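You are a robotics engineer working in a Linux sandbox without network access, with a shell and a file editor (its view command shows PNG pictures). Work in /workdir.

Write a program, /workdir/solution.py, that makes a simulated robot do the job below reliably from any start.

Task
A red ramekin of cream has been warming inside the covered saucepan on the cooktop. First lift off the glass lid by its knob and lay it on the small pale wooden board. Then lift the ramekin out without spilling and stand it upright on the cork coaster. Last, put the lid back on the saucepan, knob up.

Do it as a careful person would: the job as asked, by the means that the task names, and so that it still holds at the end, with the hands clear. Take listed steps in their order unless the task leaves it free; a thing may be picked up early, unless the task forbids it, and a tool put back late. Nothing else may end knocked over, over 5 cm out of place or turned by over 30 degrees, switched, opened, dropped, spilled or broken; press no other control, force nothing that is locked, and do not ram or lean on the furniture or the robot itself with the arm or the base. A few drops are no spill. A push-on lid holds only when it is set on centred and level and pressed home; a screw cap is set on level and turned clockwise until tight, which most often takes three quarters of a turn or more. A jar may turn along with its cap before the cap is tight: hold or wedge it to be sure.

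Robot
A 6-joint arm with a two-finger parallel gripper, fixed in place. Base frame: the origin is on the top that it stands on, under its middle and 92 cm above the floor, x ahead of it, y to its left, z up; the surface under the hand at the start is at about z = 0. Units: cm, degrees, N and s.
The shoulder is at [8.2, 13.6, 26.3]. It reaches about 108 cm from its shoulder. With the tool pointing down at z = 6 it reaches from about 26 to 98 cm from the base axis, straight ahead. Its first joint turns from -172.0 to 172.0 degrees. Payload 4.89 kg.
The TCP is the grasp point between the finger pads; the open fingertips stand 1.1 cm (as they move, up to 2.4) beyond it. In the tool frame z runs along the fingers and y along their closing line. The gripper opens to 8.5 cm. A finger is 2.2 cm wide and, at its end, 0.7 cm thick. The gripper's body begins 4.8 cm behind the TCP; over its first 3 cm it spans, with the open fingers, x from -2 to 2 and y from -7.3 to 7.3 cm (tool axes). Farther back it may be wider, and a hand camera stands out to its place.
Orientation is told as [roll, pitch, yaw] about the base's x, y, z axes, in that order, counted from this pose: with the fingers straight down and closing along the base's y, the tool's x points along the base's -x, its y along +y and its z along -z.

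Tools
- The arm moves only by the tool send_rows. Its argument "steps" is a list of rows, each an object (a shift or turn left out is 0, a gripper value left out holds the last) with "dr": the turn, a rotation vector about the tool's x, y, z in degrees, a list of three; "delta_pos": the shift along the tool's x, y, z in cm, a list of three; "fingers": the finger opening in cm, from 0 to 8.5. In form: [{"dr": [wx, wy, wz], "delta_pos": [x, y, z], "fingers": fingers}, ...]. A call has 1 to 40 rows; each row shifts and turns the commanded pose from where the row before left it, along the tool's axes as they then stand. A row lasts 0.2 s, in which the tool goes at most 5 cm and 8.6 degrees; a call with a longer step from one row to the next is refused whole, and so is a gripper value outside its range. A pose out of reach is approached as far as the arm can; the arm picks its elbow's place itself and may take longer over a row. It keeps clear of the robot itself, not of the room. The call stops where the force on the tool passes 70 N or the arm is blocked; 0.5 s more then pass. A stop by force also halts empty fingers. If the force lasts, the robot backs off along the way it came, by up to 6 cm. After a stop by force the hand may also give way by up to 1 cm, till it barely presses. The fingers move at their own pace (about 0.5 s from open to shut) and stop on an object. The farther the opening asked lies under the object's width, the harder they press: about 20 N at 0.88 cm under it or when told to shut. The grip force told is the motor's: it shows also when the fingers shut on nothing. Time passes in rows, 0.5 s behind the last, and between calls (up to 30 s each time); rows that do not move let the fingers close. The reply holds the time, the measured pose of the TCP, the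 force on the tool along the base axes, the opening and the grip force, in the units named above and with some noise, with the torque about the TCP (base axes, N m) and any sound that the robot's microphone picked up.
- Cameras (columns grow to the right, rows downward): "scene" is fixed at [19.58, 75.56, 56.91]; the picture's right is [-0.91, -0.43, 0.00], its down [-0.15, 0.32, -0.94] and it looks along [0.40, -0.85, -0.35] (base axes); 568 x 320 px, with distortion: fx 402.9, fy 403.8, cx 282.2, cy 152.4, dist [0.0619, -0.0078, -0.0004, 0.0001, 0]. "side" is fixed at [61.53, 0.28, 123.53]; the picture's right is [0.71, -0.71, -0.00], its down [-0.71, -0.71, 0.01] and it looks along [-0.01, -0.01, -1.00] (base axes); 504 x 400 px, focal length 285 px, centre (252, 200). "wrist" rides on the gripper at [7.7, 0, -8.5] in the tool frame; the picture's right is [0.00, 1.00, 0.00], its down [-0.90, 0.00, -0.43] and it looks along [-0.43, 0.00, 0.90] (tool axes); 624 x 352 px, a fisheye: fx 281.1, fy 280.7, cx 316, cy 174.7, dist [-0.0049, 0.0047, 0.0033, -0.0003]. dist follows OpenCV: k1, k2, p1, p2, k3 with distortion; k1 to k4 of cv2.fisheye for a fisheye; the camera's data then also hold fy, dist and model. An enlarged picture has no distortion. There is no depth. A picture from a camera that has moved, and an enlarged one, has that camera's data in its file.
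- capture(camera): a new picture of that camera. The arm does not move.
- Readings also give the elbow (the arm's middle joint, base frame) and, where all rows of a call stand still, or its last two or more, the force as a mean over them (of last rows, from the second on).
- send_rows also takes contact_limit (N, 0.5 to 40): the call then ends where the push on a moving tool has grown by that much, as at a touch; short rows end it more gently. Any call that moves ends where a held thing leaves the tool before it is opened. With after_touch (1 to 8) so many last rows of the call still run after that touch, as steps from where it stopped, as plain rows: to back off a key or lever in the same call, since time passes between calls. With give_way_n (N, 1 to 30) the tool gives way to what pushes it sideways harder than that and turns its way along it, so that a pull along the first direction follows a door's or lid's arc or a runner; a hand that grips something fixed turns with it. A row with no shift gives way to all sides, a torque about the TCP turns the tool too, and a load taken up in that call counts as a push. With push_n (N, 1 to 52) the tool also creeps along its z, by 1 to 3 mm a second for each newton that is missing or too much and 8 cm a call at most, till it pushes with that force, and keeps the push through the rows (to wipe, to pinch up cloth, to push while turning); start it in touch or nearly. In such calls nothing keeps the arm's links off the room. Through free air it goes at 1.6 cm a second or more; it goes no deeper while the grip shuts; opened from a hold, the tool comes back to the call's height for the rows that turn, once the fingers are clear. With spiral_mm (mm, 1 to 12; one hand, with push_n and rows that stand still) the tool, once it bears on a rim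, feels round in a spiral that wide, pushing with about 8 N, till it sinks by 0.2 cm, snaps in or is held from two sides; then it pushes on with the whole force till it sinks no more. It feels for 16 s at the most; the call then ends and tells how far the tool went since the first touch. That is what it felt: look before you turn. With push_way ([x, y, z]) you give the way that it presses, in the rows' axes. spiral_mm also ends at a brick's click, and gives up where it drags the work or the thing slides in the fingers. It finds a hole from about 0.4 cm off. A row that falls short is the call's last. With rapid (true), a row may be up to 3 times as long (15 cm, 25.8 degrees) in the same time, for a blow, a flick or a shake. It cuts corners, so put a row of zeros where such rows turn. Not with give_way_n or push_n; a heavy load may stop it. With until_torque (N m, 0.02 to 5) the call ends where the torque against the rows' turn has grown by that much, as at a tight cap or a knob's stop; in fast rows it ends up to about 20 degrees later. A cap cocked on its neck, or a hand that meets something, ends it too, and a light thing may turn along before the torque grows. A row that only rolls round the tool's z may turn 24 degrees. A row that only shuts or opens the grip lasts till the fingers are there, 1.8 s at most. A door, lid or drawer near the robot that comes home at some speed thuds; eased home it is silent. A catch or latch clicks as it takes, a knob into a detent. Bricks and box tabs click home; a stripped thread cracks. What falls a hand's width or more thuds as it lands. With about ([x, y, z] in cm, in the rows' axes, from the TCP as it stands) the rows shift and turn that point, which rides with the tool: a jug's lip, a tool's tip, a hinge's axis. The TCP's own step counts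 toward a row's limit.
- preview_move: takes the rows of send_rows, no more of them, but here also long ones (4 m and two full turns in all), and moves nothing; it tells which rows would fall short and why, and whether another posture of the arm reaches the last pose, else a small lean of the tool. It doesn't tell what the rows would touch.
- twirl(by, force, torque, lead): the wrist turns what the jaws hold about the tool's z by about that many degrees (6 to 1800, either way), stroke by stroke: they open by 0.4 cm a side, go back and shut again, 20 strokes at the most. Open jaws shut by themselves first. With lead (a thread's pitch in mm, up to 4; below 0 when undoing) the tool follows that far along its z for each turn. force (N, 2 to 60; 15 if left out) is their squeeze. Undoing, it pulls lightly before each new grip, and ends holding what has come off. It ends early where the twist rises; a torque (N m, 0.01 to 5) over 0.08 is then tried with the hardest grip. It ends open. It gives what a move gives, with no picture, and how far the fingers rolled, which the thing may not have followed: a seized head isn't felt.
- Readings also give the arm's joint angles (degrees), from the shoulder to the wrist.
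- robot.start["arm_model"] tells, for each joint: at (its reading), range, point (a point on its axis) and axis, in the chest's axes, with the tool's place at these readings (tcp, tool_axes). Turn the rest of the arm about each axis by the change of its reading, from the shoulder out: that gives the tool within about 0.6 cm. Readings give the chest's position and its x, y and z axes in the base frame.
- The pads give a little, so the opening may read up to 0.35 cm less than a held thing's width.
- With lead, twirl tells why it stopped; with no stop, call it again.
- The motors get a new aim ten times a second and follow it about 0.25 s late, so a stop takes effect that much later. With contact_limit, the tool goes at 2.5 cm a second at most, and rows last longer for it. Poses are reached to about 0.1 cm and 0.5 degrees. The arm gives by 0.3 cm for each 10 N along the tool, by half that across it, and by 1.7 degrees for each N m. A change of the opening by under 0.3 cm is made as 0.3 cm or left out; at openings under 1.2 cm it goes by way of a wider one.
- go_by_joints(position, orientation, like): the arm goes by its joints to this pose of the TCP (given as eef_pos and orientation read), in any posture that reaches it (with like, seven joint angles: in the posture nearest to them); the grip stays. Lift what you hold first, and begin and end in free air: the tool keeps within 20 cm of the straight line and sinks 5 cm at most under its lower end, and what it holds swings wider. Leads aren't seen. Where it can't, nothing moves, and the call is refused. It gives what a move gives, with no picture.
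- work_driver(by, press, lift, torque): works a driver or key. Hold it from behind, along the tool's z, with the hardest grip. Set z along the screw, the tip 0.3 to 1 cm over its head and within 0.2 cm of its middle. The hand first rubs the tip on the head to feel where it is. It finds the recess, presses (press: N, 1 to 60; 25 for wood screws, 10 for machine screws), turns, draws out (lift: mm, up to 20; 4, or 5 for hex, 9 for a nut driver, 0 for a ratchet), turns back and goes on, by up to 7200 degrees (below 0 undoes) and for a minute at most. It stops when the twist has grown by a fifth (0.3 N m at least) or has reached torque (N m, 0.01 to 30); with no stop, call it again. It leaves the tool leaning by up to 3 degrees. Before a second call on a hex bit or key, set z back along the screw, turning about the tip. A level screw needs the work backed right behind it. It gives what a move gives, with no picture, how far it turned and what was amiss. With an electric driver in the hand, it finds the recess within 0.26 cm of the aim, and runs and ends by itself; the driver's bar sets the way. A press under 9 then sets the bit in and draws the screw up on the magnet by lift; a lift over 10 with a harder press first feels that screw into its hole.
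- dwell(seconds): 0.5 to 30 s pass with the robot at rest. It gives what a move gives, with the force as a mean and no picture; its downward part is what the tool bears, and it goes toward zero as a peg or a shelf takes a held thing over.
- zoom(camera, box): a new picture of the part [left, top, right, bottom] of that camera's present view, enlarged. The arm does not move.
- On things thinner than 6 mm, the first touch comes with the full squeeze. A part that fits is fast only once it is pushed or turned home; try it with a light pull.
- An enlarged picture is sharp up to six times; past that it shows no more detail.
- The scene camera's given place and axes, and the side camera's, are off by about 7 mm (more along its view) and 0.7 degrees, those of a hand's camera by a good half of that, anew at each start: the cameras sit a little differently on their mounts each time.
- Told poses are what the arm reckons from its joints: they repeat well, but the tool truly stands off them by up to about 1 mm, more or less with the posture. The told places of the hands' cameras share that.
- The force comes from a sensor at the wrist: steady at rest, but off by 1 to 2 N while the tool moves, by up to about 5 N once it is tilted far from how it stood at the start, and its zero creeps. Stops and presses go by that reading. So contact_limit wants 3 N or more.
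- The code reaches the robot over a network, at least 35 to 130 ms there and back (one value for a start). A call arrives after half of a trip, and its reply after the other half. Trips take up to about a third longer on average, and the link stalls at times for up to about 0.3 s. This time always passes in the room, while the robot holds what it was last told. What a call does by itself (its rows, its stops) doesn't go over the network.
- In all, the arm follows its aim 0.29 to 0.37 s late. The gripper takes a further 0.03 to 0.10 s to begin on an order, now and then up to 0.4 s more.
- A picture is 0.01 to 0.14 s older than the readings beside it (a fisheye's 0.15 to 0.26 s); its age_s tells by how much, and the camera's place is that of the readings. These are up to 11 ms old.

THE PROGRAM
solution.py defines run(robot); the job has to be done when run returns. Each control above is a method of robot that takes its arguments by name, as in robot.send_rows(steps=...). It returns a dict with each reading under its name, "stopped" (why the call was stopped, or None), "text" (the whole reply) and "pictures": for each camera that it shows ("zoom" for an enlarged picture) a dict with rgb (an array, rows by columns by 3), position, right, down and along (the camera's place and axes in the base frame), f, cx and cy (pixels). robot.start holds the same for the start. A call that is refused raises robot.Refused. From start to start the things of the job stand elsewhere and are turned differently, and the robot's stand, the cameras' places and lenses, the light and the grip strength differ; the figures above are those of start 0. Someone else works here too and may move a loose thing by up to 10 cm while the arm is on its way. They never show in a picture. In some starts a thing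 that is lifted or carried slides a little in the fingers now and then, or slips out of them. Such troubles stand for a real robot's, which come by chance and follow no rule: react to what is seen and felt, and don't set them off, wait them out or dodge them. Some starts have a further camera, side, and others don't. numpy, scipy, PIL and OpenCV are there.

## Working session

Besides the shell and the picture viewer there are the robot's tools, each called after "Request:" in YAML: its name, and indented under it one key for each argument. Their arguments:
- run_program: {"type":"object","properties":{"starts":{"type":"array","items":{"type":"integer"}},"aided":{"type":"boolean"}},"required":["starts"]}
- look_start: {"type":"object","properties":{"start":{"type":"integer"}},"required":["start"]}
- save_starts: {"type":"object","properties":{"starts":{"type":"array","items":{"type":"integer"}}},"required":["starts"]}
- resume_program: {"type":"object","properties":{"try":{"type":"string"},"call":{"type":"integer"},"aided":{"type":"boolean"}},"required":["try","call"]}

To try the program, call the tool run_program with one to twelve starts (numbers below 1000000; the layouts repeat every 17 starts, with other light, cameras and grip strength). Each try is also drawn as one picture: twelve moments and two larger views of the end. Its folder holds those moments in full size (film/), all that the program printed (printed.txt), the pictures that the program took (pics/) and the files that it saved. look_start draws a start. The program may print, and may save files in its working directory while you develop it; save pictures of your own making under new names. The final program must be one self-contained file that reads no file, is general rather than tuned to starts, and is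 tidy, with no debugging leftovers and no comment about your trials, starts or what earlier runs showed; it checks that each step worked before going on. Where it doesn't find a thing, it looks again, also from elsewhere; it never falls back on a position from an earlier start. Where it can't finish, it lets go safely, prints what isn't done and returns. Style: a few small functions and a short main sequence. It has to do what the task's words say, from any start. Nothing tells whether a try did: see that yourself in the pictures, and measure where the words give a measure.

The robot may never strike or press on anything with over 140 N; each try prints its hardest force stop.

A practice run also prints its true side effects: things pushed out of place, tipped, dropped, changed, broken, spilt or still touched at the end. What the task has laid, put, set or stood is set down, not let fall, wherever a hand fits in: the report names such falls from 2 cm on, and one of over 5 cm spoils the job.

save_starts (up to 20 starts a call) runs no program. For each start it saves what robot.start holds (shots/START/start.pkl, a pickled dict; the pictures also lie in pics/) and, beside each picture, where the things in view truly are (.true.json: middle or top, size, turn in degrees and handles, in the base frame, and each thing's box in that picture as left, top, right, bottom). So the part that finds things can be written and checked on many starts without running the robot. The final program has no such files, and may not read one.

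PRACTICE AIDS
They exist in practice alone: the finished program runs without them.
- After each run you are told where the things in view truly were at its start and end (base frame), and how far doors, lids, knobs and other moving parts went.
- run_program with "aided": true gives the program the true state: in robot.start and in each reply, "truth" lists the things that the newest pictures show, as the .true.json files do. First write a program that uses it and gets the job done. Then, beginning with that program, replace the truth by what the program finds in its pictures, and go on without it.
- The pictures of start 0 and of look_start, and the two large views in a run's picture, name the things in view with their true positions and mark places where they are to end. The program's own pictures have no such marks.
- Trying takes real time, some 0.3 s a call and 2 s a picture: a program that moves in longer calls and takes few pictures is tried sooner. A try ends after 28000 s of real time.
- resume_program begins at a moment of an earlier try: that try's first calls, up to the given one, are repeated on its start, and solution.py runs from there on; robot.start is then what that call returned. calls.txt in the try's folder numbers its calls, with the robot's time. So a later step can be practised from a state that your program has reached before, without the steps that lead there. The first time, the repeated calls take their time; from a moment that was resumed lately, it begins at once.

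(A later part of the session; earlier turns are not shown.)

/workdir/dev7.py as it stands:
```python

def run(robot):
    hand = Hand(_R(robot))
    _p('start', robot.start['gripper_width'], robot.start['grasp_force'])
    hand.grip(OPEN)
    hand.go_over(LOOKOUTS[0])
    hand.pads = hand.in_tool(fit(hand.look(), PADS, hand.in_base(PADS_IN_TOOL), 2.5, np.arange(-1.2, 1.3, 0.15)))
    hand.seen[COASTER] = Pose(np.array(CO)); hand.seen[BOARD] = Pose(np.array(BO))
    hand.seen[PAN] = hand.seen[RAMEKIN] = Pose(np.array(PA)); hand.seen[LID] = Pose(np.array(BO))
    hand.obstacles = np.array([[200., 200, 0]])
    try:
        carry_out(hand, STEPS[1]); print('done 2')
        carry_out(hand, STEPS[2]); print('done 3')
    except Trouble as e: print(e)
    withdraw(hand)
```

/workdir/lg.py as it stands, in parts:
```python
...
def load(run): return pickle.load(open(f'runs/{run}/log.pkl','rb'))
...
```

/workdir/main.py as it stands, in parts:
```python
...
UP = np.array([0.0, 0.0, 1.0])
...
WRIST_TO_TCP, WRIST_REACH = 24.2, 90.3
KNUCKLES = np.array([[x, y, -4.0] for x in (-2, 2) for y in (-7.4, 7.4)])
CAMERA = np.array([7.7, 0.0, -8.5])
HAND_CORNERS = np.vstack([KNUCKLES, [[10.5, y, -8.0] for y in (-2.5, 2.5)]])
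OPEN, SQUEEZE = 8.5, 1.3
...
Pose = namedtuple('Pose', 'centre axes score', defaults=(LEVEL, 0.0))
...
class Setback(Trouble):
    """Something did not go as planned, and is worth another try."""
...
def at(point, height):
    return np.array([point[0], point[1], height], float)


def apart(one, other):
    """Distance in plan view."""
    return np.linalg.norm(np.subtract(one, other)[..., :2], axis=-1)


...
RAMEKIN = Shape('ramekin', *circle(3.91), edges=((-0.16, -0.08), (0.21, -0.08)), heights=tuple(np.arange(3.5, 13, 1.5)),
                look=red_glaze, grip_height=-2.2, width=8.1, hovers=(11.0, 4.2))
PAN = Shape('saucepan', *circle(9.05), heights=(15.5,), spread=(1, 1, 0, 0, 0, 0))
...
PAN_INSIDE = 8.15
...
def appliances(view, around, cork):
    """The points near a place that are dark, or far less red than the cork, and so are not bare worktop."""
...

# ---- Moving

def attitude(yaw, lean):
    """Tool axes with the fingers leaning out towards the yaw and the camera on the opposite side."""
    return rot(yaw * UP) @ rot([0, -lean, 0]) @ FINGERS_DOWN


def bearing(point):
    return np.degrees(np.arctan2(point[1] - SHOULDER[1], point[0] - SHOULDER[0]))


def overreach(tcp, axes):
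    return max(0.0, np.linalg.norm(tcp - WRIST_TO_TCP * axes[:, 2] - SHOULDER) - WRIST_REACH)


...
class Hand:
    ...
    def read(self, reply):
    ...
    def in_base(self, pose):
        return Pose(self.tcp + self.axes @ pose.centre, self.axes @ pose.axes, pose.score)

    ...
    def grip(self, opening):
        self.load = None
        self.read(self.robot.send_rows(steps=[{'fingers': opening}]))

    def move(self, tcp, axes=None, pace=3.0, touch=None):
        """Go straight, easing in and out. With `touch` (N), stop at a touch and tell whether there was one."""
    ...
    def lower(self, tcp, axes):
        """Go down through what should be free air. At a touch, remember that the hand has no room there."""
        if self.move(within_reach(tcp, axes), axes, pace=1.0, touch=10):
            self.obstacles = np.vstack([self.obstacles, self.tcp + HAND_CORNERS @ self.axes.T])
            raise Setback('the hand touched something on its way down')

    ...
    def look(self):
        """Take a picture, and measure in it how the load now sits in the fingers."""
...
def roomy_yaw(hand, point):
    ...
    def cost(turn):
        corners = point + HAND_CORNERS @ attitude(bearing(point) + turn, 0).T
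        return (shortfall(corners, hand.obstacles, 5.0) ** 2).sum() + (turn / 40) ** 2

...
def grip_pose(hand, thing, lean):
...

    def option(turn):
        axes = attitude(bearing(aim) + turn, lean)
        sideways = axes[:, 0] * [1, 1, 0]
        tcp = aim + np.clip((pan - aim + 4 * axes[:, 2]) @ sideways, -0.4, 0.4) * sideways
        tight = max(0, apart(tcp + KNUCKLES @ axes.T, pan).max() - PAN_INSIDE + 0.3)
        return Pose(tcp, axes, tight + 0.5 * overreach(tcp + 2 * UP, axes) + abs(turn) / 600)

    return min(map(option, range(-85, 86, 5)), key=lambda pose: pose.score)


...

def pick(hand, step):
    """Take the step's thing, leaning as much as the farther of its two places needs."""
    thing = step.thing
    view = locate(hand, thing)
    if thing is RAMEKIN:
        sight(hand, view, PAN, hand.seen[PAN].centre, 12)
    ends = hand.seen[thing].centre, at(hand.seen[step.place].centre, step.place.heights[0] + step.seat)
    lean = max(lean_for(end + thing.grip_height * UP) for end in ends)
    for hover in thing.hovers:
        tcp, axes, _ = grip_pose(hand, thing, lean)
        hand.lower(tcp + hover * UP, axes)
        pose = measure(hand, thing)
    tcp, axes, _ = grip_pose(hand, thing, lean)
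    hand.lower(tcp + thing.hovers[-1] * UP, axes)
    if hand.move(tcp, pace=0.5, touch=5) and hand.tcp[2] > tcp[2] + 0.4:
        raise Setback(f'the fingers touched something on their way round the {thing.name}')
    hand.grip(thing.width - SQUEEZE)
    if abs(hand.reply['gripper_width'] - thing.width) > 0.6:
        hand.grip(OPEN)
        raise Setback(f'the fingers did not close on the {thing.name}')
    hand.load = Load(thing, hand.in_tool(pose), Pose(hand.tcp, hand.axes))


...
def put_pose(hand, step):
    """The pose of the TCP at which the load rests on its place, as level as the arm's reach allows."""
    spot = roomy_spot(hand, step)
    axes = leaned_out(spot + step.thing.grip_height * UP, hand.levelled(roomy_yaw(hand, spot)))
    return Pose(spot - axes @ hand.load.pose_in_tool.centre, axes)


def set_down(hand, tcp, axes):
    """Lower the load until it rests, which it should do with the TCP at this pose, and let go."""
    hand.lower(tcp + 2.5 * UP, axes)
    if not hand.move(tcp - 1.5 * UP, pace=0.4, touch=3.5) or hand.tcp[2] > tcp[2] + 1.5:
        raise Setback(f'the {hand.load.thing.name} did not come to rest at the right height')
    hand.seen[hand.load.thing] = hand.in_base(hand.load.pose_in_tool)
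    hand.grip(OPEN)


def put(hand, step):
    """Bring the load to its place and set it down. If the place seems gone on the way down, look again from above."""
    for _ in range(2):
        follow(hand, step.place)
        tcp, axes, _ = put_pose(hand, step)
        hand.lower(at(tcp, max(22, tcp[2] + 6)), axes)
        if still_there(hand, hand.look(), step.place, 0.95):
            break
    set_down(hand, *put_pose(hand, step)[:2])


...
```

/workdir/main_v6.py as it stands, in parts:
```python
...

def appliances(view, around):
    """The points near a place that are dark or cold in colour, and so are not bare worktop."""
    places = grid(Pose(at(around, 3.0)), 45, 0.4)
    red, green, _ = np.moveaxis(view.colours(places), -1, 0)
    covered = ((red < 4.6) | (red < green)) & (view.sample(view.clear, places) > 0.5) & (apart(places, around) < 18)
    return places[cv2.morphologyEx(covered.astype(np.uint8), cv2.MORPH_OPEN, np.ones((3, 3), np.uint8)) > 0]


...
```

```bash
cd /workdir && python - <<'EOF'
s = open('main.py').read()
def rep(a, b):
    global s
    assert s.count(a) == 1, (s.count(a), a)
    s = s.replace(a, b)
rep("for x in (-2, 2) for y in (-7.4, 7.4)])", "for x in (-1.3, 1.3) for y in (-7.4, 7.4)])")
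rep("HAND_CORNERS = np.vstack([KNUCKLES, [[10.5, y, -8.0] for y in (-2.5, 2.5)]])",
    "HAND_CORNERS = np.array([[x, side * y] for x, y in ((-2, 7.4), (2, 7.4), (10.5, 2.5)) for side in (-1, 1)])")
rep("point + HAND_CORNERS @ attitude(bearing(point) + turn, 0).T", "point + HAND_CORNERS @ attitude(bearing(point) + turn, 0)[:, :2].T")
rep("self.tcp + HAND_CORNERS @ self.axes.T", "self.tcp + HAND_CORNERS @ self.axes[:, :2].T")
rep("""    def option(turn):
        axes = attitude(bearing(aim) + turn, lean)
        sideways = axes[:, 0] * [1, 1, 0]
        tcp = aim + np.clip((pan - aim + 4 * axes[:, 2]) @ sideways, -0.4, 0.4) * sideways
        tight = max(0, apart(tcp + KNUCKLES @ axes.T, pan).max() - PAN_INSIDE + 0.3)
        return Pose(tcp, axes, tight + 0.5 * overreach(tcp + 2 * UP, axes) + abs(turn) / 600)

    return min(map(option, range(-85, 86, 5)), key=lambda pose: pose.score)
""", """    def option(turn, aside):
        axes = attitude(bearing(aim) + turn, lean)
        sideways = axes[:, 0] * [1, 1, 0]
        tcp = aim + np.clip((pan - aim + 4 * axes[:, 2]) @ sideways, -aside, aside) * sideways
        tight = max(0, apart(tcp + KNUCKLES @ axes.T, pan).max() - PAN_INSIDE + 0.3)
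        return Pose(tcp, axes, tight + 0.5 * overreach(tcp + 2 * UP, axes) + abs(turn) / 600 + aside / 8)

    options = (option(turn, aside) for turn in range(-90, 91, 5) for aside in np.arange(0.4, 3.3, 0.2))
    return min(options, key=lambda pose: pose.score)
""")
rep("""def pick(hand, step):""", """def draw_inward(hand):
    \"\"\"Slide the ramekin away from the saucepan's wall, where the fingers could not get to its middle.\"\"\"
    way = at(hand.seen[PAN].centre - hand.seen[RAMEKIN].centre, 0)
    hand.move(hand.tcp + way * min(1, 2.4 / np.linalg.norm(way)), pace=0.3, touch=8)
    hand.grip(OPEN)


def pick(hand, step):""")
rep("""    if abs(hand.reply['gripper_width'] - thing.width) > 0.6:
""", """    if apart(tcp, pose.centre + thing.grip_height * pose.axes[:, 2]) > 0.7:
        draw_inward(hand)
        raise Setback(f'the {thing.name} stood too near the wall')
    if abs(hand.reply['gripper_width'] - thing.width) > 0.6:
""")
open('main.py', 'w').write(s)
EOF
(cat main.py dev.py dev7.py; echo "CO=[36.2,-21.2,0.8]; BO=[61.2,0,2.3]; PA=[91.1,20.7,15.5]") > solution.py
```

```text
(no output)
```

Request:
resume_program:
  try: "030_start470001"
  call: 68
  aided: true

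```text
start 470001: the program ran to its end; ended at 325 s after 84 calls; force stops 0; side effects: none; picture: runs/035_start470001/film.png
truly, at the start (base frame, cm): saucepan lid middle [91.0, 20.8, 17.7], turned -45.0 degrees; wooden trivet middle [61.2, 0.0, 1.5], turned 142.0 degrees; ramekin middle [91.0, 20.8, 8.8], turned -45.0 degrees; cork coaster middle [36.2, -21.2, 0.4], turned 71.0 degrees; saucepan middle [96.9, 14.9, 11.1], turned -45.0 degrees; microwave door middle [70.9, -11.4, 13.7], turned to 0.0 degrees (shut 0.0, open 95.0); microwave time dial middle [53.7, -25.6, 14.0], turned to 0.0 degrees (shut 0.0, open 240.0); microwave stop button middle [56.1, -24.5, 6.0], slid to -0.0 (shut 0.0, open 0.3); microwave start button middle [52.7, -27.9, 6.0], slid to -0.0 (shut 0.0, open 0.3); microwave middle [78.4, -26.1, 13.0], turned -135.0 degrees; air fryer temperature dial middle [51.6, -45.5, 27.9], turned to 0.0 degrees (shut 0.0, open 180.0)
truly, at the end (base frame, cm): saucepan lid middle [91.1, 20.7, 17.7], turned -48.0 degrees; wooden trivet middle [61.2, 0.0, 1.5], turned 142.0 degrees; ramekin middle [36.4, -21.7, 2.9], turned -134.0 degrees; cork coaster middle [36.2, -21.2, 0.4], turned 71.0 degrees; saucepan middle [96.9, 14.9, 11.1], turned -45.0 degrees; microwave time dial middle [53.7, -25.6, 14.0], turned to 0.0 degrees (shut 0.0, open 240.0); microwave door middle [70.9, -11.4, 13.7], turned to 0.0 degrees (shut 0.0, open 95.0); microwave stop button middle [56.1, -24.5, 6.0], slid to -0.0 (shut 0.0, open 0.3); microwave start button middle [52.7, -27.9, 6.0], slid to -0.0 (shut 0.0, open 0.3); air fryer temperature dial middle [51.6, -45.5, 27.9], turned to 0.0 degrees (shut 0.0, open 180.0); microwave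 middle [78.4, -26.1, 13.0], turned -135.0 degrees; air fryer time dial middle [45.5, -51.6, 27.9], turned to 0.0 degrees (shut 0.0, open 180.0)
truly, parts that move: microwave door turns from 0 (shut) to 95 (open) degrees: 0 at the start, 0 to 0 on the way, 0 at the end; microwave time dial turns from 0 (shut) to 240 (open) degrees: 0 at the start, 0 to 0 on the way, 0 at the end; microwave stop button slides from 0 (shut) to 3 (open) mm: -0 at the start, -0 to -0 on the way, -0 at the end; microwave start button slides from 0 (shut) to 3 (open) mm: -0 at the start, -0 to -0 on the way, -0 at the end; air fryer temperature dial turns from 0 (shut) to 180 (open) degrees: 0 at the start, 0 to 0 on the way, 0 at the end; right cooktop dial turns from 0 (shut) to 150 (open) degrees: 0 at the start, 0 to 0 on the way, 0 at the end; left cooktop dial turns from 0 (shut) to 150 (open) degrees: 0 at the start, 0 to 0 on the way, 0 at the end; air fryer time dial turns from 0 (shut) to 180 (open) degrees: 0 at the start, 0 to 0 on the way, 0 at the end
Setback: the ramekin stood too near the wall.
Setback: the ramekin stood too near the wall.
done 2
done 3
```

```bash
cd /workdir && cut -c1-200 runs/035_start470001/dbg.txt | head -50
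```

```text
start 0.0 11.2
grip 8.5 8.49 0.0 [0.1, -0.2, -0.7]
mv t121 [91.1 20.9 17.3] ori [0.0, -0.2, -35.8] err [-0.08  0.05 -0.32] F [0.3, 0.0, -1.0] T  w 8.49 elb 35.3  
mv t124 [87.7 20.1 35. ] ori [0.0, -0.2, -35.8] err [ 0.02 -0.03 -0.01] F [0.6, -0.1, -0.7] T  w 8.49 elb 23.0  
mv t130 [46.6 -7.4 35. ] ori [-0.2, -0.1, -10.2] err [-0.03  0.01 -0.04] F [0.2, -0.2, -0.4] T  w 8.49 elb 115.4  
  fit  finger pads reach 2.5 z 35 score 0.97 [45.57 -7.09 35.65] tilt [-10.4 -56.3]   0.4s
mv t136 [87.7 19.9 35. ] ori [0.2, 0.0, 13.6] err [ 0.17 -0.1   0.  ] F [-0.2, -0.1, -0.8] T  w 8.49 elb 21.8  
  fit  ramekin reach 12 z 35 score 0.86 [92.84 23.85 11.13] tilt [4.2 1.6]  ERR [ 0.04 -0.15  0.23] 0 0.5s
mv t138 [87.1 22.3 35. ] ori [0.2, 0.1, 15.2] err [-0.01 -0.02 -0.02] F [-0.2, -0.6, -0.6] T  w 8.49 elb 22.6  
  fit  ramekin reach 12 z 35 score 0.85 [92.84 23.85 11.1 ] tilt [3.8 1.5]  ERR [ 0.04 -0.15  0.2 ] 0 0.4s
  fit  saucepan reach 12 z 35 score 0.89 [91.12 20.67 15.5 ] tilt [0. 0.]  ERR [ 0.11 -0.12  0.  ] 0 0.1s
mv t146 [91.6 21.5 19.9] ori [-0.1, -0.8, 65.5] err [-0.02 -0.04  0.02] F [-0.2, -0.1, -0.5] T [-0.01, -0.05, -0.02] w 8.49 elb 29.6  
  fit  ramekin reach 2.5 z 20 score 0.87 [92.83 23.9  10.83] tilt [0.7 0. ]  ERR [ 0.03 -0.1  -0.07] 0 0.3s
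mv t151 [91.5 21.7 12.8] ori [0.0, -1.2, 60.6] err [0.07 0.02 0.05] F [0.1, 0.4, -0.6] T [-0.05, 0.0, 0.0] w 8.49 elb 36.1  
  fit  ramekin reach 2.5 z 13 score 0.79 [92.79 23.85 10.97] tilt [ 0.7 -0. ]  ERR [-0.01 -0.15  0.07] 0 0.4s
mv t152 [91.5 21.6 13. ] ori [0.0, -1.2, 60.1] err [ 0.06 -0.02 -0.08] F [0.1, 0.1, -0.6] T [-0.02, 0.02, -0.03] w 8.49 elb 36.4  
mv t156 [91.5 21.6  8.8] ori [0.0, -1.1, 60.1] err [-0.08 -0.03  0.11] F [0.1, -0.1, -0.4] T [0.01, 0.0, 0.0] w 8.49 elb 38.9  
grip 6.8 6.99 19.4 [-0.9, -1.3, 2.5]
   !! ramekin [92.9, 24.2, 8.8] -> [92.7, 23.7, 8.8] -41.0 0
mv t159 [90.3 19.4  8.9] ori [-0.1, -0.9, 60.2] err [ 0.36  0.79 -0.02] F [0.1, 0.6, -0.7] T [-0.08, 0.03, -0.02] w 6.76 elb 43.0 stopped in row 8: the held thing left the tool; the commande 
grip 8.5 8.51 0.1 [0.3, 0.6, -0.8]
>>> Setback: the ramekin stood too near the wall.
mv t162 [90.7 20.2 12.9] ori [-0.1, -0.9, 60.2] err [0.01 0.02 0.  ] F [-0.1, 0.0, -1.0] T  w 8.51 elb 41.2  
mv t166 [88.1 19.6 35. ] ori [-0.1, -0.9, 60.2] err [-0.13  0.01 -0.02] F [0.3, -0.3, -1.3] T  w 8.51 elb 23.9  
mv t169 [87.1 22.3 35. ] ori [0.0, -0.2, 15.3] err [ 0.1  -0.05  0.  ] F [0.4, 0.0, -0.7] T  w 8.51 elb 22.8  
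  fit  ramekin reach 12 z 35 score 0.86 [92.75 23.66 11.12] tilt [2.8 1.4]  ERR [ 0.05 -0.04  0.22] 0 0.3s
  fit  saucepan reach 12 z 35 score 0.89 [91.11 20.68 15.5 ] tilt [0. 0.]  ERR [ 0.1  -0.11  0.  ] 0 0.1s
mv t177 [91.4 21.5 19.9] ori [0.0, -1.0, 60.3] err [-0.03  0.07  0.01] F [0.0, 0.0, -0.6] T [0.01, -0.02, 0.0] w 8.51 elb 30.8  
  fit  ramekin reach 2.5 z 20 score 0.86 [92.74 23.67 10.83] tilt [ 0.4 -0.3]  ERR [ 0.04 -0.03 -0.07] 0 0.4s
mv t182 [91.7 21.8 12.8] ori [0.0, -1.0, 60.3] err [-0.04 -0.06 -0.04] F [-0.2, 0.2, -0.2] T [-0.05, -0.04, -0.01] w 8.51 elb 35.8  
  fit  ramekin reach 2.5 z 13 score 0.79 [92.69 23.64 10.92] tilt [ 0.9 -0.3]  ERR [-0.01 -0.06  0.02] 0 0.3s
mv t184 [91.5 21.6 12.9] ori [0.0, -1.0, 60.3] err [ 0.06  0.04 -0.03] F [0.0, 0.4, -0.5] T [-0.07, -0.02, -0.01] w 8.51 elb 36.1  
mv t187 [91.5 21.6  8.7] ori [0.1, -1.0, 60.3] err [-0.02 -0.09  0.01] F [0.0, 0.0, -0.3] T [0.0, -0.03, -0.01] w 8.51 elb 38.6  
grip 6.8 7.41 19.0 [0.0, -0.2, -0.4]
   !! ramekin [92.7, 23.7, 8.8] -> [91.6, 21.7, 8.8] -42.0 0
mv t192 [90.3 19.4  8.7] ori [0.0, -0.9, 60.3] err [ 0.04  0.07 -0.01] F [0.5, 0.6, -0.5] T [-0.09, 0.04, -0.02] w 7.41 elb 44.8  
grip 8.5 8.51 0.0 [0.4, 0.2, -0.6]
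>>> Setback: the ramekin stood too near the wall.
mv t195 [90.4 19.4 12.7] ori [0.0, -0.9, 60.3] err [-0.02  0.    0.  ] F [-0.2, -0.3, -1.2] T  w 8.51 elb 43.1  
mv t198 [88.2 18.9 35. ] ori [0.0, -1.0, 60.3] err [ 0.05 -0.08  0.01] F [-0.1, 0.2, -1.0] T  w 8.51 elb 22.8  
mv t202 [87.1 22.1 35. ] ori [-0.1, 0.1, 15.2] err [ 0.01  0.   -0.01] F [0.0, -0.2, -1.2] T  w 8.51 elb 22.3  
  fit  ramekin reach 12 z 35 score 0.88 [91.72 21.57 10.89] tilt [-0.5  1. ]  ERR [ 0.12 -0.13 -0.01] 0 0.4s
  fit  saucepan reach 12 z 35 score 0.88 [91.1  20.65 15.5 ] tilt [0. 0.]  ERR [ 0.09 -0.14  0.  ] 0 0.1s
mv t210 [91.4 21.2 19.7] ori [0.3, -0.2, 49.2] err [-0.   -0.01  0.04] F [-0.2, 0.1, -0.3] T [-0.03, -0.02, 0.0] w 8.51 elb 29.7  
  fit  ramekin reach 2.5 z 20 score 0.83 [91.65 21.61 10.98] tilt [-0.8  0.3]  ERR [ 0.05 -0.09  0.08] 0 0.3s
mv t214 [91.4 21.3 13. ] ori [-0.1, 0.1, 49.2] err [ 0.02 -0.    0.  ] F [0.0, -0.2, -0.3] T [0.01, 0.0, -0.01] w 8.51 elb 35.6  
  fit  ramekin reach 2.5 z 13 score 0.77 [91.63 21.57 10.94] tilt [ 0.2 -0.5]  ERR [ 0.03 -0.13  0.04] 0 0.4s
mv t216 [91.4 21.3 12.9] ori [-0.1, 0.1, 49.2] err [-0.   -0.01  0.05] F [0.0, -0.2, -0.3] T [0.02, -0.01, -0.02] w 8.51 elb 35.6  
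mv t220 [91.4 21.3  8.7] ori [-0.1, 0.1, 49.2] err [ 0.01 -0.02 -0.02] F [0.0, 0.4, -0.3] T [-0.06, 0.0, -0.02] w 8.51 elb 37.8  
grip 6.8 8.12 20.5 [0.2, 0.3, 0.8]
```

```bash
cd /workdir && sed -i 's/for turn in range(-90, 91, 5) for aside/for turn in range(-90, 91, 3) for aside/' main.py && (cat main.py dev.py; printf '\n_app = appliances\ndef appliances(view, around, cork):\n    p = _app(view, around, cork); return p[p[:, 1] > -15]\n') > solution.py
```

```text
(no output)
```

Request:
run_program:
  starts: [3517]
  aided: true

```text
start 3517: the program ran to its end; ended at 250 s after 103 calls; force stops 0; side effects: none; picture: runs/036_start3517/film.png
truly, at the start (base frame, cm): saucepan lid middle [91.0, 27.8, 17.7], turned -45.0 degrees; wooden trivet middle [57.3, 13.9, 1.5], turned -15.0 degrees; ramekin middle [91.0, 27.8, 8.8], turned -45.0 degrees; cork coaster middle [41.8, -22.0, 0.4], turned -134.0 degrees; saucepan middle [96.9, 21.9, 11.1], turned -45.0 degrees; air fryer temperature dial middle [51.6, -38.4, 27.9], turned to 0.0 degrees (shut 0.0, open 180.0); air fryer time dial middle [45.5, -44.5, 27.9], turned to 0.0 degrees (shut 0.0, open 180.0); microwave time dial middle [53.7, -18.5, 14.0], turned to 0.0 degrees (shut 0.0, open 240.0); air fryer middle [49.5, -42.4, 14.9], turned -135.0 degrees; microwave start button middle [52.7, -20.9, 6.0], slid to -0.0 (shut 0.0, open 0.3); air fryer basket middle [44.8, -37.7, 6.7], slid to 0.0 (shut 0.0, open 19.0); microwave middle [78.4, -19.0, 13.0], turned -135.0 degrees; microwave door middle [70.9, -4.3, 13.7], turned to 0.0 degrees (shut 0.0, open 95.0); wine glass middle [38.5, -56.2, 13.1], turned -45.0 degrees
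truly, at the end (base frame, cm): saucepan lid middle [91.1, 27.8, 17.7], turned -45.0 degrees; wooden trivet middle [57.3, 13.9, 1.5], turned -14.0 degrees; ramekin middle [41.6, -22.0, 2.9], turned -87.0 degrees; cork coaster middle [41.8, -22.0, 0.4], turned -134.0 degrees; saucepan middle [96.9, 21.9, 11.1], turned -45.0 degrees; microwave time dial middle [53.7, -18.5, 14.0], turned to 0.0 degrees (shut 0.0, open 240.0); microwave stop button middle [56.1, -17.5, 6.0], slid to -0.0 (shut 0.0, open 0.3); air fryer temperature dial middle [51.6, -38.4, 27.9], turned to 0.0 degrees (shut 0.0, open 180.0); microwave door middle [70.9, -4.3, 13.7], turned to 0.0 degrees (shut 0.0, open 95.0); microwave start button middle [52.7, -20.9, 6.0], slid to -0.0 (shut 0.0, open 0.3); air fryer time dial middle [45.5, -44.5, 27.9], turned to 0.0 degrees (shut 0.0, open 180.0); microwave middle [78.4, -19.0, 13.0], turned -135.0 degrees; air fryer middle [49.5, -42.4, 14.9], turned -135.0 degrees; air fryer basket middle [44.8, -37.7, 6.7], slid to 0.0 (shut 0.0, open 19.0)
truly, parts that move: air fryer temperature dial turns from 0 (shut) to 180 (open) degrees: 0 at the start, 0 to 0 on the way, 0 at the end; air fryer time dial turns from 0 (shut) to 180 (open) degrees: 0 at the start, 0 to 0 on the way, 0 at the end; microwave time dial turns from 0 (shut) to 240 (open) degrees: 0 at the start, 0 to 0 on the way, 0 at the end; microwave start button slides from 0 (shut) to 3 (open) mm: -0 at the start, -0 to -0 on the way, -0 at the end; air fryer basket slides from 0 (shut) to 190 (open) mm: 0 at the start, 0 to 0 on the way, 0 at the end; microwave door turns from 0 (shut) to 95 (open) degrees: 0 at the start, 0 to 0 on the way, 0 at the end; microwave stop button slides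 from 0 (shut) to 3 (open) mm: -0 at the start, -0 to -0 on the way, -0 at the end; right cooktop dial turns from 0 (shut) to 150 (open) degrees: 0 at the start, 0 to 0 on the way, 0 at the end
Done: lay the lid on the board.
Done: stand the ramekin on the coaster.
Setback: the lid slipped out of the fingers.
Done: put the lid back on the saucepan.
```

```bash
cd /workdir && cut -c1-200 runs/036_start3517/dbg.txt | grep -n -B3 -A12 "Setback" | head -90
```

```text
83-grip 2.8 4.05 25.7 [-1.2, 0.3, 2.8]
84-grip 8.5 8.52 0.0 [-0.3, 0.1, 0.5]
85-mv t183 [57.4 13.8 12.8] ori [0.1, -6.5, 15.1] err [0.01 0.01 0.04] F [-0.3, 0.1, 0.5] T  w 8.52 elb 121.7  
86:>>> Setback: the lid slipped out of the fingers.
87-mv t185 [57.4 13.8 16.8] ori [0.1, -6.5, 15.1] err [ 0.01 -0.01  0.08] F [-0.3, -0.5, 0.7] T  w 8.52 elb 119.8  
88-mv t188 [57.4 13.8 35. ] ori [0.1, -6.5, 15.1] err [ 0.   0.  -0.1] F [0.5, -0.2, 0.8] T  w 8.52 elb 104.6  
89-mv t190 [54.1 12.9 35. ] ori [0.1, 0.0, 15.1] err [-0.01 -0.01  0.08] F [1.2, 0.0, 0.9] T  w 8.52 elb 104.2  
90-  fit  lid reach 12 z 35 score 0.88 [57.88 14.75  4.02] tilt [ 0.3 -0.5]  ERR [ 0.18  0.05 -0.18] 0 1.3s
91-mv t202 [57.8 14.7 12.1] ori [-0.1, -5.8, 15.7] err [ 0.03 -0.02  0.03] F [-0.9, -0.3, 0.9] T [0.05, -0.1, 0.0] w 8.52 elb 120.3  
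92-  fit  lid reach 2.5 z 12 score 0.84 [57.77 14.7   4.24] tilt [-0.  -0.5]  ERR [0.07 0.   0.04] 0 0.4s
93-mv t205 [57.7 14.7 12.3] ori [0.3, -6.0, 16.1] err [ 0.04 -0.01 -0.09] F [0.4, 0.0, 1.2] T [0.02, 0.08, 0.0] w 8.52 elb 120.6  
94-mv t208 [57.7 14.7  8.8] ori [0.3, -6.0, 16.1] err [-0.02 -0.01  0.05] F [0.0, -0.1, 0.8] T [0.02, 0.02, 0.0] w 8.52 elb 121.7  
95-grip 2.8 4.05 25.5 [-0.6, 0.3, 1.4]
96-mv t211 [57.7 14.7 12.8] ori [0.2, -6.3, 16.1] err [ 0.04  0.02 -0.01] F [0.1, 0.4, -2.1] T  w 4.05 elb 120.7  
97-  fit held lid reach 1.5 z 13 score 0.64 [57.74 14.68  8.33] tilt [ 0.2 -0.9] intool [ 0.49 -0.06  4.49] ERR [ 0.04 -0.02  0.13] 0 0.6s
98-mv t214 [57.7 14.7 16.8] ori [0.2, -6.3, 16.1] err [-0.04 -0.02  0.05] F [0.3, -0.1, -2.7] T  w 4.05 elb 118.9  
```

```bash
cd /workdir && (cat main.py dev.py; printf '\n_app = appliances\ndef appliances(view, around, cork):\n    p = _app(view, around, cork); return p[(p[:, 1] > -27) & (p[:, 0] > 46)]\n') > solution.py
```

```text
(no output)
```

Request:
run_program:
  starts: [3517]
  aided: true

```text
start 3517: the program ran to its end; ended at 384 s after 145 calls; force stops 0; side effects: none; picture: runs/037_start3517/film.png
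truly, at the start (base frame, cm): saucepan lid middle [91.0, 27.8, 17.7], turned -45.0 degrees; wooden trivet middle [57.3, 13.9, 1.5], turned -15.0 degrees; ramekin middle [91.0, 27.8, 8.8], turned -45.0 degrees; cork coaster middle [41.8, -22.0, 0.4], turned -134.0 degrees; saucepan middle [96.9, 21.9, 11.1], turned -45.0 degrees; air fryer temperature dial middle [51.6, -38.4, 27.9], turned to 0.0 degrees (shut 0.0, open 180.0); air fryer time dial middle [45.5, -44.5, 27.9], turned to 0.0 degrees (shut 0.0, open 180.0); microwave time dial middle [53.7, -18.5, 14.0], turned to 0.0 degrees (shut 0.0, open 240.0); air fryer middle [49.5, -42.4, 14.9], turned -135.0 degrees; microwave start button middle [52.7, -20.9, 6.0], slid to -0.0 (shut 0.0, open 0.3); air fryer basket middle [44.8, -37.7, 6.7], slid to 0.0 (shut 0.0, open 19.0); microwave middle [78.4, -19.0, 13.0], turned -135.0 degrees; microwave door middle [70.9, -4.3, 13.7], turned to 0.0 degrees (shut 0.0, open 95.0); wine glass middle [38.5, -56.2, 13.1], turned -45.0 degrees
truly, at the end (base frame, cm): saucepan lid middle [91.1, 27.7, 17.8], turned -44.0 degrees; wooden trivet middle [57.3, 13.9, 1.5], turned -15.0 degrees; ramekin middle [41.8, -22.2, 2.9], turned -101.0 degrees; cork coaster middle [41.8, -22.0, 0.4], turned -134.0 degrees; saucepan middle [96.9, 21.9, 11.1], turned -45.0 degrees; microwave time dial middle [53.7, -18.5, 14.0], turned to 0.0 degrees (shut 0.0, open 240.0); microwave stop button middle [56.1, -17.5, 6.0], slid to -0.0 (shut 0.0, open 0.3); air fryer temperature dial middle [51.6, -38.4, 27.9], turned to 0.0 degrees (shut 0.0, open 180.0); microwave door middle [70.9, -4.3, 13.7], turned to 0.0 degrees (shut 0.0, open 95.0); microwave start button middle [52.7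, -20.9, 6.0], slid to -0.0 (shut 0.0, open 0.3); air fryer time dial middle [45.5, -44.5, 27.9], turned to 0.0 degrees (shut 0.0, open 180.0); microwave middle [78.4, -19.0, 13.0], turned -135.0 degrees; air fryer middle [49.5, -42.4, 14.9], turned -135.0 degrees; air fryer basket middle [44.8, -37.7, 6.7], slid to 0.0 (shut 0.0, open 19.0)
truly, parts that move: air fryer temperature dial turns from 0 (shut) to 180 (open) degrees: 0 at the start, 0 to 0 on the way, 0 at the end; air fryer time dial turns from 0 (shut) to 180 (open) degrees: 0 at the start, 0 to 0 on the way, 0 at the end; microwave time dial turns from 0 (shut) to 240 (open) degrees: 0 at the start, 0 to 0 on the way, 0 at the end; microwave start button slides from 0 (shut) to 3 (open) mm: -0 at the start, -0 to -0 on the way, -0 at the end; air fryer basket slides from 0 (shut) to 190 (open) mm: 0 at the start, 0 to 0 on the way, 0 at the end; microwave door turns from 0 (shut) to 95 (open) degrees: 0 at the start, 0 to 0 on the way, 0 at the end; microwave stop button slides from 0 (shut) to 3 (open) mm: -0 at the start, -0 to -0 on the way, -0 at the end; right cooktop dial turns from 0 (shut) to 150 (open) degrees: 0 at the start, 0 to 0 on the way, 0 at the end
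Done: lay the lid on the board.
Setback: the ramekin slipped out of the fingers.
Setback: the ramekin did not come to rest at the right height.
Done: stand the ramekin on the coaster.
Setback: the lid slipped out of the fingers.
Done: put the lid back on the saucepan.
```

```bash
cd /workdir && cut -c1-200 runs/037_start3517/dbg.txt | grep -v "  fit\|  mid" | sed -n 33,100p
```

```text
grip 6.8 8.13 26.0 [-0.1, 0.5, 0.9]
grip 8.5 8.52 0.2 [0.2, 0.5, 0.7]
mv t118 [91.2 27.8 12.8] ori [0.1, 0.2, 18.1] err [0.08 0.01 0.  ] F [0.2, 0.5, 0.7] T  w 8.52 elb 26.9  
>>> Setback: the ramekin slipped out of the fingers.
mv t120 [90.6 27.6 16.8] ori [0.1, 0.2, 18.1] err [-0.03  0.01  0.  ] F [-0.6, 0.5, 0.9] T  w 8.52 elb 27.3  
mv t123 [85.8 26.1 35. ] ori [0.1, 0.2, 18.1] err [ 0.02 -0.    0.02] F [-0.2, 0.4, 0.0] T  w 8.52 elb 22.4  
mv t125 [85.9 26.1 35. ] ori [0.1, 0.2, 18.1] err [-0.06 -0.04  0.01] F [-0.3, 0.5, 0.0] T  w 8.52 elb 22.4  
mv t134 [90.1 27.8 19.5] ori [-0.2, -0.2, 18.1] err [ 0.1 -0.  -0. ] F [-1.6, 0.3, 1.4] T [-0.04, -0.21, 0.01] w 8.52 elb 26.6  
mv t139 [91.1 28.1 13. ] ori [-0.2, 0.0, -2.5] err [ 0.05 -0.07  0.01] F [0.2, 0.1, 1.1] T [0.0, 0.02, 0.0] w 8.52 elb 27.0  
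mv t141 [91.1 28.1 13. ] ori [0.3, 0.0, 0.3] err [-0.07  0.05 -0.05] F [0.2, 0.2, 0.4] T [-0.02, 0.03, 0.01] w 8.52 elb 28.1  
mv t145 [91.2 28.1  8.8] ori [0.2, 0.0, 0.3] err [ 0.03 -0.03  0.07] F [-0.1, 0.7, 0.4] T [-0.09, -0.02, 0.02] w 8.52 elb 29.8  
grip 6.8 8.07 25.7 [-0.1, 0.0, 1.6]
mv t148 [91.2 28.1 12.9] ori [0.2, -0.1, 0.3] err [ 0.01  0.06 -0.09] F [-0.6, 0.3, -1.0] T  w 8.07 elb 27.4  
mv t151 [90.6 27.9 16.8] ori [0.2, 0.0, 0.3] err [ 0.01  0.01 -0.01] F [0.7, 1.1, -1.2] T  w 8.07 elb 27.0  
mv t154 [85.9 26.4 35. ] ori [0.2, 0.0, 0.3] err [ 0.02 -0.08 -0.01] F [0.3, 0.4, -1.1] T  w 8.04 elb 22.9  
mv t162 [ 43.5 -23.1  35. ] ori [0.3, 0.5, -31.5] err [0.03 0.04 0.01] F [-0.2, 0.8, -1.1] T  w 7.92 elb 111.5  
mv t169 [ 42.  -22.3  22. ] ori [3.5, 5.2, -31.4] err [-0.03  0.02  0.01] F [0.1, 0.0, -0.7] T [0.0, 0.0, 0.02] w 7.92 elb 123.7  
mv t178 [ 42.2 -22.4   6.5] ori [2.0, 8.4, -31.6] err [-0.02  0.03 -0.02] F [-0.1, 0.3, -0.6] T [-0.03, -0.05, 0.02] w 7.95 elb 130.0  
mv t180 [ 42.2 -22.4   2.5] ori [2.0, 8.3, -31.6] err [-0.04  0.08  3.27] F [-0.6, 0.9, -1.4] T [-0.05, -0.03, 0.01] w 7.95 elb 130.3 stopped in row 6: the force on the tool changed by as much a 
>>> Setback: the ramekin did not come to rest at the right height.
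mv t182 [ 42.2 -22.3   9.8] ori [2.0, 8.4, -31.6] err [ 0.01 -0.01  0.  ] F [0.2, 0.4, -1.3] T  w 7.95 elb 129.0  
mv t186 [ 42.2 -22.3  35. ] ori [2.0, 8.4, -31.6] err [ 0.06 -0.09  0.03] F [0.0, 0.3, -1.8] T  w 7.95 elb 107.5  
mv t193 [82.6 25.2 35. ] ori [2.1, 8.2, 18.3] err [ 0.04 -0.08  0.09] F [-0.2, 0.0, -0.9] T  w 7.95 elb 17.9  
mv t196 [90.3 27.8 18.9] ori [0.1, -0.2, 0.4] err [-0.03  0.04 -0.01] F [0.1, 0.1, -0.1] T  w 7.95 elb 27.4  
mv t201 [91.2 28.1 11.4] ori [0.1, -0.2, 0.4] err [-0.06 -0.04  0.61] F [0.5, 0.3, 1.2] T [0.03, 0.03, -0.01] w 7.95 elb 28.7 stopped in row 23: the force on the tool changed by as much  
   !! ramekin [91.1, 27.9, 9.2] -> [91.2, 27.9, 8.8] -51.0 0
grip 8.5 8.52 0.1 [-0.5, 0.3, 1.3]
mv t205 [90.8 28.  16. ] ori [0.1, -0.2, 0.4] err [ 0.02 -0.01 -0.06] F [0.3, 0.0, 0.6] T  w 8.52 elb 27.1  
mv t208 [86.  26.3 35. ] ori [0.1, -0.2, 0.4] err [0.06 0.03 0.01] F [0.1, -0.1, 0.4] T  w 8.52 elb 22.3  
mv t216 [ 38.8 -20.3  35. ] ori [-0.2, 0.1, -31.6] err [ 0.05 -0.09  0.07] F [0.6, 0.3, 0.6] T  w 8.52 elb 118.0  
mv t224 [85.8 26.4 35. ] ori [0.2, -0.1, 18.3] err [ 0.13 -0.1   0.16] F [0.4, 0.3, 0.6] T  w 8.52 elb 21.8  
mv t233 [90.6 27.6 19.5] ori [-0.2, -0.9, 17.8] err [ 0.   -0.06 -0.01] F [-0.1, -0.4, 0.6] T [0.07, 0.0, 0.01] w 8.52 elb 26.8  
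mv t237 [91.2 27.9 12.9] ori [0.2, -1.1, 18.3] err [-0.04  0.06  0.03] F [0.6, 0.1, 1.6] T [0.0, 0.09, 0.02] w 8.52 elb 30.1  
mv t239 [91.2 27.9 13. ] ori [0.2, -1.1, 18.3] err [-0.   -0.05 -0.  ] F [0.4, 0.8, 0.7] T [-0.1, 0.07, 0.01] w 8.52 elb 30.0  
mv t243 [91.2 27.9  8.8] ori [0.2, -1.1, 18.3] err [ 0.01 -0.06 -0.01] F [-0.2, 0.0, 0.6] T [0.0, -0.02, 0.02] w 8.52 elb 32.3  
grip 6.8 8.07 26.2 [-0.2, -0.6, 1.3]
mv t246 [91.2 27.8 12.8] ori [0.2, -1.1, 17.8] err [ 0.05  0.04 -0.01] F [-0.3, 0.2, -1.4] T  w 8.07 elb 29.8  
mv t249 [91.1 27.8 16.8] ori [0.2, -1.1, 17.8] err [ 0.02 -0.   -0.01] F [0.1, 0.4, -1.3] T  w 8.07 elb 27.0  
mv t252 [86.4 26.2 35. ] ori [0.2, -1.1, 17.8] err [ 0.03  0.04 -0.02] F [0.8, -0.7, -1.5] T  w 8.07 elb 22.9  
mv t260 [ 43.5 -23.2  35. ] ori [0.4, -0.8, -31.7] err [ 0.25 -0.11  0.27] F [0.2, 0.9, -1.4] T  w 8.07 elb 111.6  
mv t268 [ 41.9 -22.2  22. ] ori [0.4, -0.7, -31.6] err [-0.   -0.09 -0.05] F [0.8, -0.2, -1.2] T [0.04, 0.12, 0.01] w 8.07 elb 128.5  
mv t277 [ 41.9 -22.2   5.4] ori [0.0, 0.2, -31.6] err [-0.09 -0.05 -0.02] F [0.3, 0.4, -0.7] T [-0.04, 0.05, 0.01] w 8.07 elb 136.8  
mv t279 [ 41.9 -22.2   1.4] ori [0.0, 0.2, -31.6] err [-0.03  0.03  1.58] F [-0.4, 0.2, -1.2] T [-0.02, -0.04, 0.01] w 8.07 elb 137.1 stopped in row 11: the force on the tool changed by as much  
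grip 8.5 8.52 0.1 [-0.5, 0.5, 0.0]
mv t283 [ 41.8 -22.2   7.4] ori [0.1, 0.2, -31.7] err [ 0.    0.09 -0.03] F [1.4, 2.7, -1.7] T  w 8.43 elb 136.4  
mv t286 [ 41.8 -22.1  11.4] ori [0.0, 0.2, -31.6] err [-0.05 -0.07  0.02] F [0.6, 0.2, -0.3] T  w 8.52 elb 135.0  
mv t289 [ 41.8 -22.1  35. ] ori [0.0, 0.0, -31.6] err [-0.01  0.09 -0.02] F [-0.4, 0.1, 0.4] T  w 8.52 elb 114.3  
mv t290 [ 38.8 -20.3  35. ] ori [0.0, 0.0, -31.6] err [0.   0.   0.05] F [0.6, 0.2, 0.4] T  w 8.52 elb 118.1  
>>> Done: stand the ramekin on the coaster.
mv t296 [54.1 12.8 35. ] ori [-0.2, 0.4, 14.6] err [ 0.23 -0.1  -0.06] F [0.8, -0.4, 0.1] T  w 8.52 elb 103.8  
mv t308 [57.6 13.7 12.1] ori [0.2, -5.4, 14.6] err [0.08 0.1  0.07] F [0.1, 0.4, 0.0] T [-0.05, 0.04, 0.01] w 8.52 elb 120.7  
mv t310 [57.4 13.7 12.2] ori [0.0, -4.7, 15.0] err [ 0.03 -0.02  0.01] F [0.1, -0.1, 0.2] T [0.03, 0.03, 0.0] w 8.52 elb 120.7  
mv t313 [57.4 13.7  8.7] ori [0.0, -4.7, 15.0] err [-0.02 -0.04 -0.04] F [0.0, 0.5, 0.8] T [-0.05, 0.02, 0.0] w 8.52 elb 121.8  
grip 2.8 4.05 26.0 [-0.4, 0.3, 0.7]
grip 8.5 8.52 0.1 [0.1, 0.0, -0.1]
mv t318 [57.3 13.7 12.7] ori [0.0, -4.8, 15.0] err [0.05 0.03 0.04] F [0.1, 0.0, -0.1] T  w 8.52 elb 120.6  
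>>> Setback: the lid slipped out of the fingers.
mv t320 [57.4 13.7 16.8] ori [0.0, -4.8, 15.0] err [-0.03 -0.01 -0.01] F [0.1, 0.0, -0.1] T  w 8.52 elb 118.7  
mv t323 [57.4 13.7 35. ] ori [0.0, -4.8, 15.0] err [-0.01 -0.02 -0.01] F [-0.7, -0.2, 0.5] T  w 8.52 elb 103.3  
mv t324 [54.  12.8 35. ] ori [0.2, -0.1, 15.0] err [ 0.04  0.03 -0.02] F [1.0, 0.6, 0.5] T  w 8.52 elb 104.4  
mv t337 [57.6 13.7 12.1] ori [-0.1, -5.0, 15.0] err [-0.02 -0.17 -0.03] F [0.6, 0.3, 1.0] T [-0.03, 0.1, 0.0] w 8.52 elb 120.7  
mv t339 [57.5 13.7 12.3] ori [-0.1, -5.0, 14.5] err [ 0.01 -0.01  0.  ] F [0.4, -0.5, 0.5] T [0.09, 0.07, 0.01] w 8.52 elb 120.7  
mv t342 [57.5 13.7  8.8] ori [-0.1, -5.0, 14.5] err [-0.01 -0.01  0.07] F [0.5, 0.5, 0.8] T [-0.06, 0.08, 0.01] w 8.52 elb 121.7  
grip 2.8 4.05 25.8 [-2.0, 0.2, 4.7]
mv t346 [57.5 13.7 12.9] ori [-0.1, -5.0, 14.5] err [ 0.02  0.01 -0.02] F [0.3, 0.4, -3.0] T  w 4.05 elb 120.5  
mv t348 [57.5 13.7 16.9] ori [-0.1, -5.0, 14.5] err [-0.03 -0.01 -0.02] F [-0.1, 0.2, -2.9] T  w 4.05 elb 118.7  
mv t352 [57.5 13.7 35. ] ori [-0.1, -5.0, 14.5] err [0.   0.05 0.  ] F [-0.1, 0.2, -2.3] T  w 4.05 elb 103.3  
mv t356 [87.8 26.7 35. ] ori [0.1, -4.3, 18.4] err [0.01 0.12 0.03] F [-0.1, -0.6, -2.2] T  w 4.05 elb 24.0  
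```

```bash
cd /workdir && cut -c1-200 runs/037_start3517/dbg.txt | awk '/mv t145/,/mv t205/'
```

```text
mv t145 [91.2 28.1  8.8] ori [0.2, 0.0, 0.3] err [ 0.03 -0.03  0.07] F [-0.1, 0.7, 0.4] T [-0.09, -0.02, 0.02] w 8.52 elb 29.8  
grip 6.8 8.07 25.7 [-0.1, 0.0, 1.6]
mv t148 [91.2 28.1 12.9] ori [0.2, -0.1, 0.3] err [ 0.01  0.06 -0.09] F [-0.6, 0.3, -1.0] T  w 8.07 elb 27.4  
  fit held ramekin reach 1.5 z 13 score 0.69 [90.78 28.09 14.9 ] tilt [-0.2 -0.7] intool [ 0.43 -0.02 -2.1 ] ERR [-0.02 -0.01  0.1 ] 0 0.4s
mv t151 [90.6 27.9 16.8] ori [0.2, 0.0, 0.3] err [ 0.01  0.01 -0.01] F [0.7, 1.1, -1.2] T  w 8.07 elb 27.0  
mv t154 [85.9 26.4 35. ] ori [0.2, 0.0, 0.3] err [ 0.02 -0.08 -0.01] F [0.3, 0.4, -1.1] T  w 8.04 elb 22.9  
mv t162 [ 43.5 -23.1  35. ] ori [0.3, 0.5, -31.5] err [0.03 0.04 0.01] F [-0.2, 0.8, -1.1] T  w 7.92 elb 111.5  
  fit held ramekin reach 1.5 z 35 score 0.66 [ 43.2  -22.81  36.29] tilt [-5.2 -2.3] intool [ 0.42  0.06 -1.28] ERR [-0.    0.09 -0.01] 6 0.5s
  fit  coaster reach 12 z 35 score 0.78 [ 41.77 -22.16   0.8 ] tilt [0. 0.]  ERR [-0.03 -0.16  0.  ] 0 0.1s
mv t169 [ 42.  -22.3  22. ] ori [3.5, 5.2, -31.4] err [-0.03  0.02  0.01] F [0.1, 0.0, -0.7] T [0.0, 0.0, 0.02] w 7.92 elb 123.7  
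  fit held ramekin reach 1.5 z 22 score 0.64 [ 41.47 -22.05  22.97] tilt [-0.3 -3.5] intool [ 0.67 -0.03 -0.91] ERR [-0.13  0.05 -0.03] 3 0.5s
  mid coaster 1.2 0.32 [0. 0. 0.]
  mid coaster 12 0.32 [0. 0. 0.]
mv t178 [ 42.2 -22.4   6.5] ori [2.0, 8.4, -31.6] err [-0.02  0.03 -0.02] F [-0.1, 0.3, -0.6] T [-0.03, -0.05, 0.02] w 7.95 elb 130.0  
mv t180 [ 42.2 -22.4   2.5] ori [2.0, 8.3, -31.6] err [-0.04  0.08  3.27] F [-0.6, 0.9, -1.4] T [-0.05, -0.03, 0.01] w 7.95 elb 130.3 stopped in row 6: the force on the tool changed by as much a 
>>> Setback: the ramekin did not come to rest at the right height.
mv t182 [ 42.2 -22.3   9.8] ori [2.0, 8.4, -31.6] err [ 0.01 -0.01  0.  ] F [0.2, 0.4, -1.3] T  w 7.95 elb 129.0  
mv t186 [ 42.2 -22.3  35. ] ori [2.0, 8.4, -31.6] err [ 0.06 -0.09  0.03] F [0.0, 0.3, -1.8] T  w 7.95 elb 107.5  
mv t193 [82.6 25.2 35. ] ori [2.1, 8.2, 18.3] err [ 0.04 -0.08  0.09] F [-0.2, 0.0, -0.9] T  w 7.95 elb 17.9  
mv t196 [90.3 27.8 18.9] ori [0.1, -0.2, 0.4] err [-0.03  0.04 -0.01] F [0.1, 0.1, -0.1] T  w 7.95 elb 27.4  
mv t201 [91.2 28.1 11.4] ori [0.1, -0.2, 0.4] err [-0.06 -0.04  0.61] F [0.5, 0.3, 1.2] T [0.03, 0.03, -0.01] w 7.95 elb 28.7 stopped in row 23: the force on the tool changed by as much  
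   !! ramekin [91.1, 27.9, 9.2] -> [91.2, 27.9, 8.8] -51.0 0
grip 8.5 8.52 0.1 [-0.5, 0.3, 1.3]
mv t205 [90.8 28.  16. ] ori [0.1, -0.2, 0.4] err [ 0.02 -0.01 -0.06] F [0.3, 0.0, 0.6] T  w 8.52 elb 27.1  
```

```bash
cd /workdir && python - <<'EOF'
s = open('main.py').read()
def rep(a, b):
    global s
    assert s.count(a) == 1, (s.count(a), a)
    s = s.replace(a, b)
i, j = s.index('def set_down'), s.index('def put(hand')
s = s[:i] + '''def set_down(hand, step):
    """Lower the load until it rests on its place, which is sooner if it has slid in the fingers, and let go."""
    tcp, axes, _ = put_pose(hand, step)
    hand.lower(tcp + 3.5 * UP, axes)
    touched = hand.move(tcp - 1.5 * UP, pace=0.4, touch=3.5)
    hand.look()
    pose = hand.in_base(hand.load.pose_in_tool)
    if not touched or pose.centre[2] > hand.seen[step.place].centre[2] + step.seat + 1.5:
        raise Setback(f'the {step.thing.name} did not come to rest at the right height')
    hand.seen[step.thing] = pose
    hand.grip(OPEN)


''' + s[j:]
rep("    set_down(hand, *put_pose(hand, step)[:2])\n", "    set_down(hand, step)\n")
open('main.py', 'w').write(s)
EOF
python - <<'EOF'
s = open('/workdir/main_v6.py').read()
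i = s.index('def appliances'); j = s.index('# ---- Moving')
open('/workdir/dev9.py', 'w').write('\n' + s[i:j].replace('def appliances(view, around)', 'def appliances(view, around, cork)'))
EOF
cat dev9.py; cat main.py dev.py dev9.py > solution.py
```

```text
def appliances(view, around, cork):
    """The points near a place that are dark or cold in colour, and so are not bare worktop."""
    places = grid(Pose(at(around, 3.0)), 45, 0.4)
    red, green, _ = np.moveaxis(view.colours(places), -1, 0)
    covered = ((red < 4.6) | (red < green)) & (view.sample(view.clear, places) > 0.5) & (apart(places, around) < 18)
    return places[cv2.morphologyEx(covered.astype(np.uint8), cv2.MORPH_OPEN, np.ones((3, 3), np.uint8)) > 0]
```

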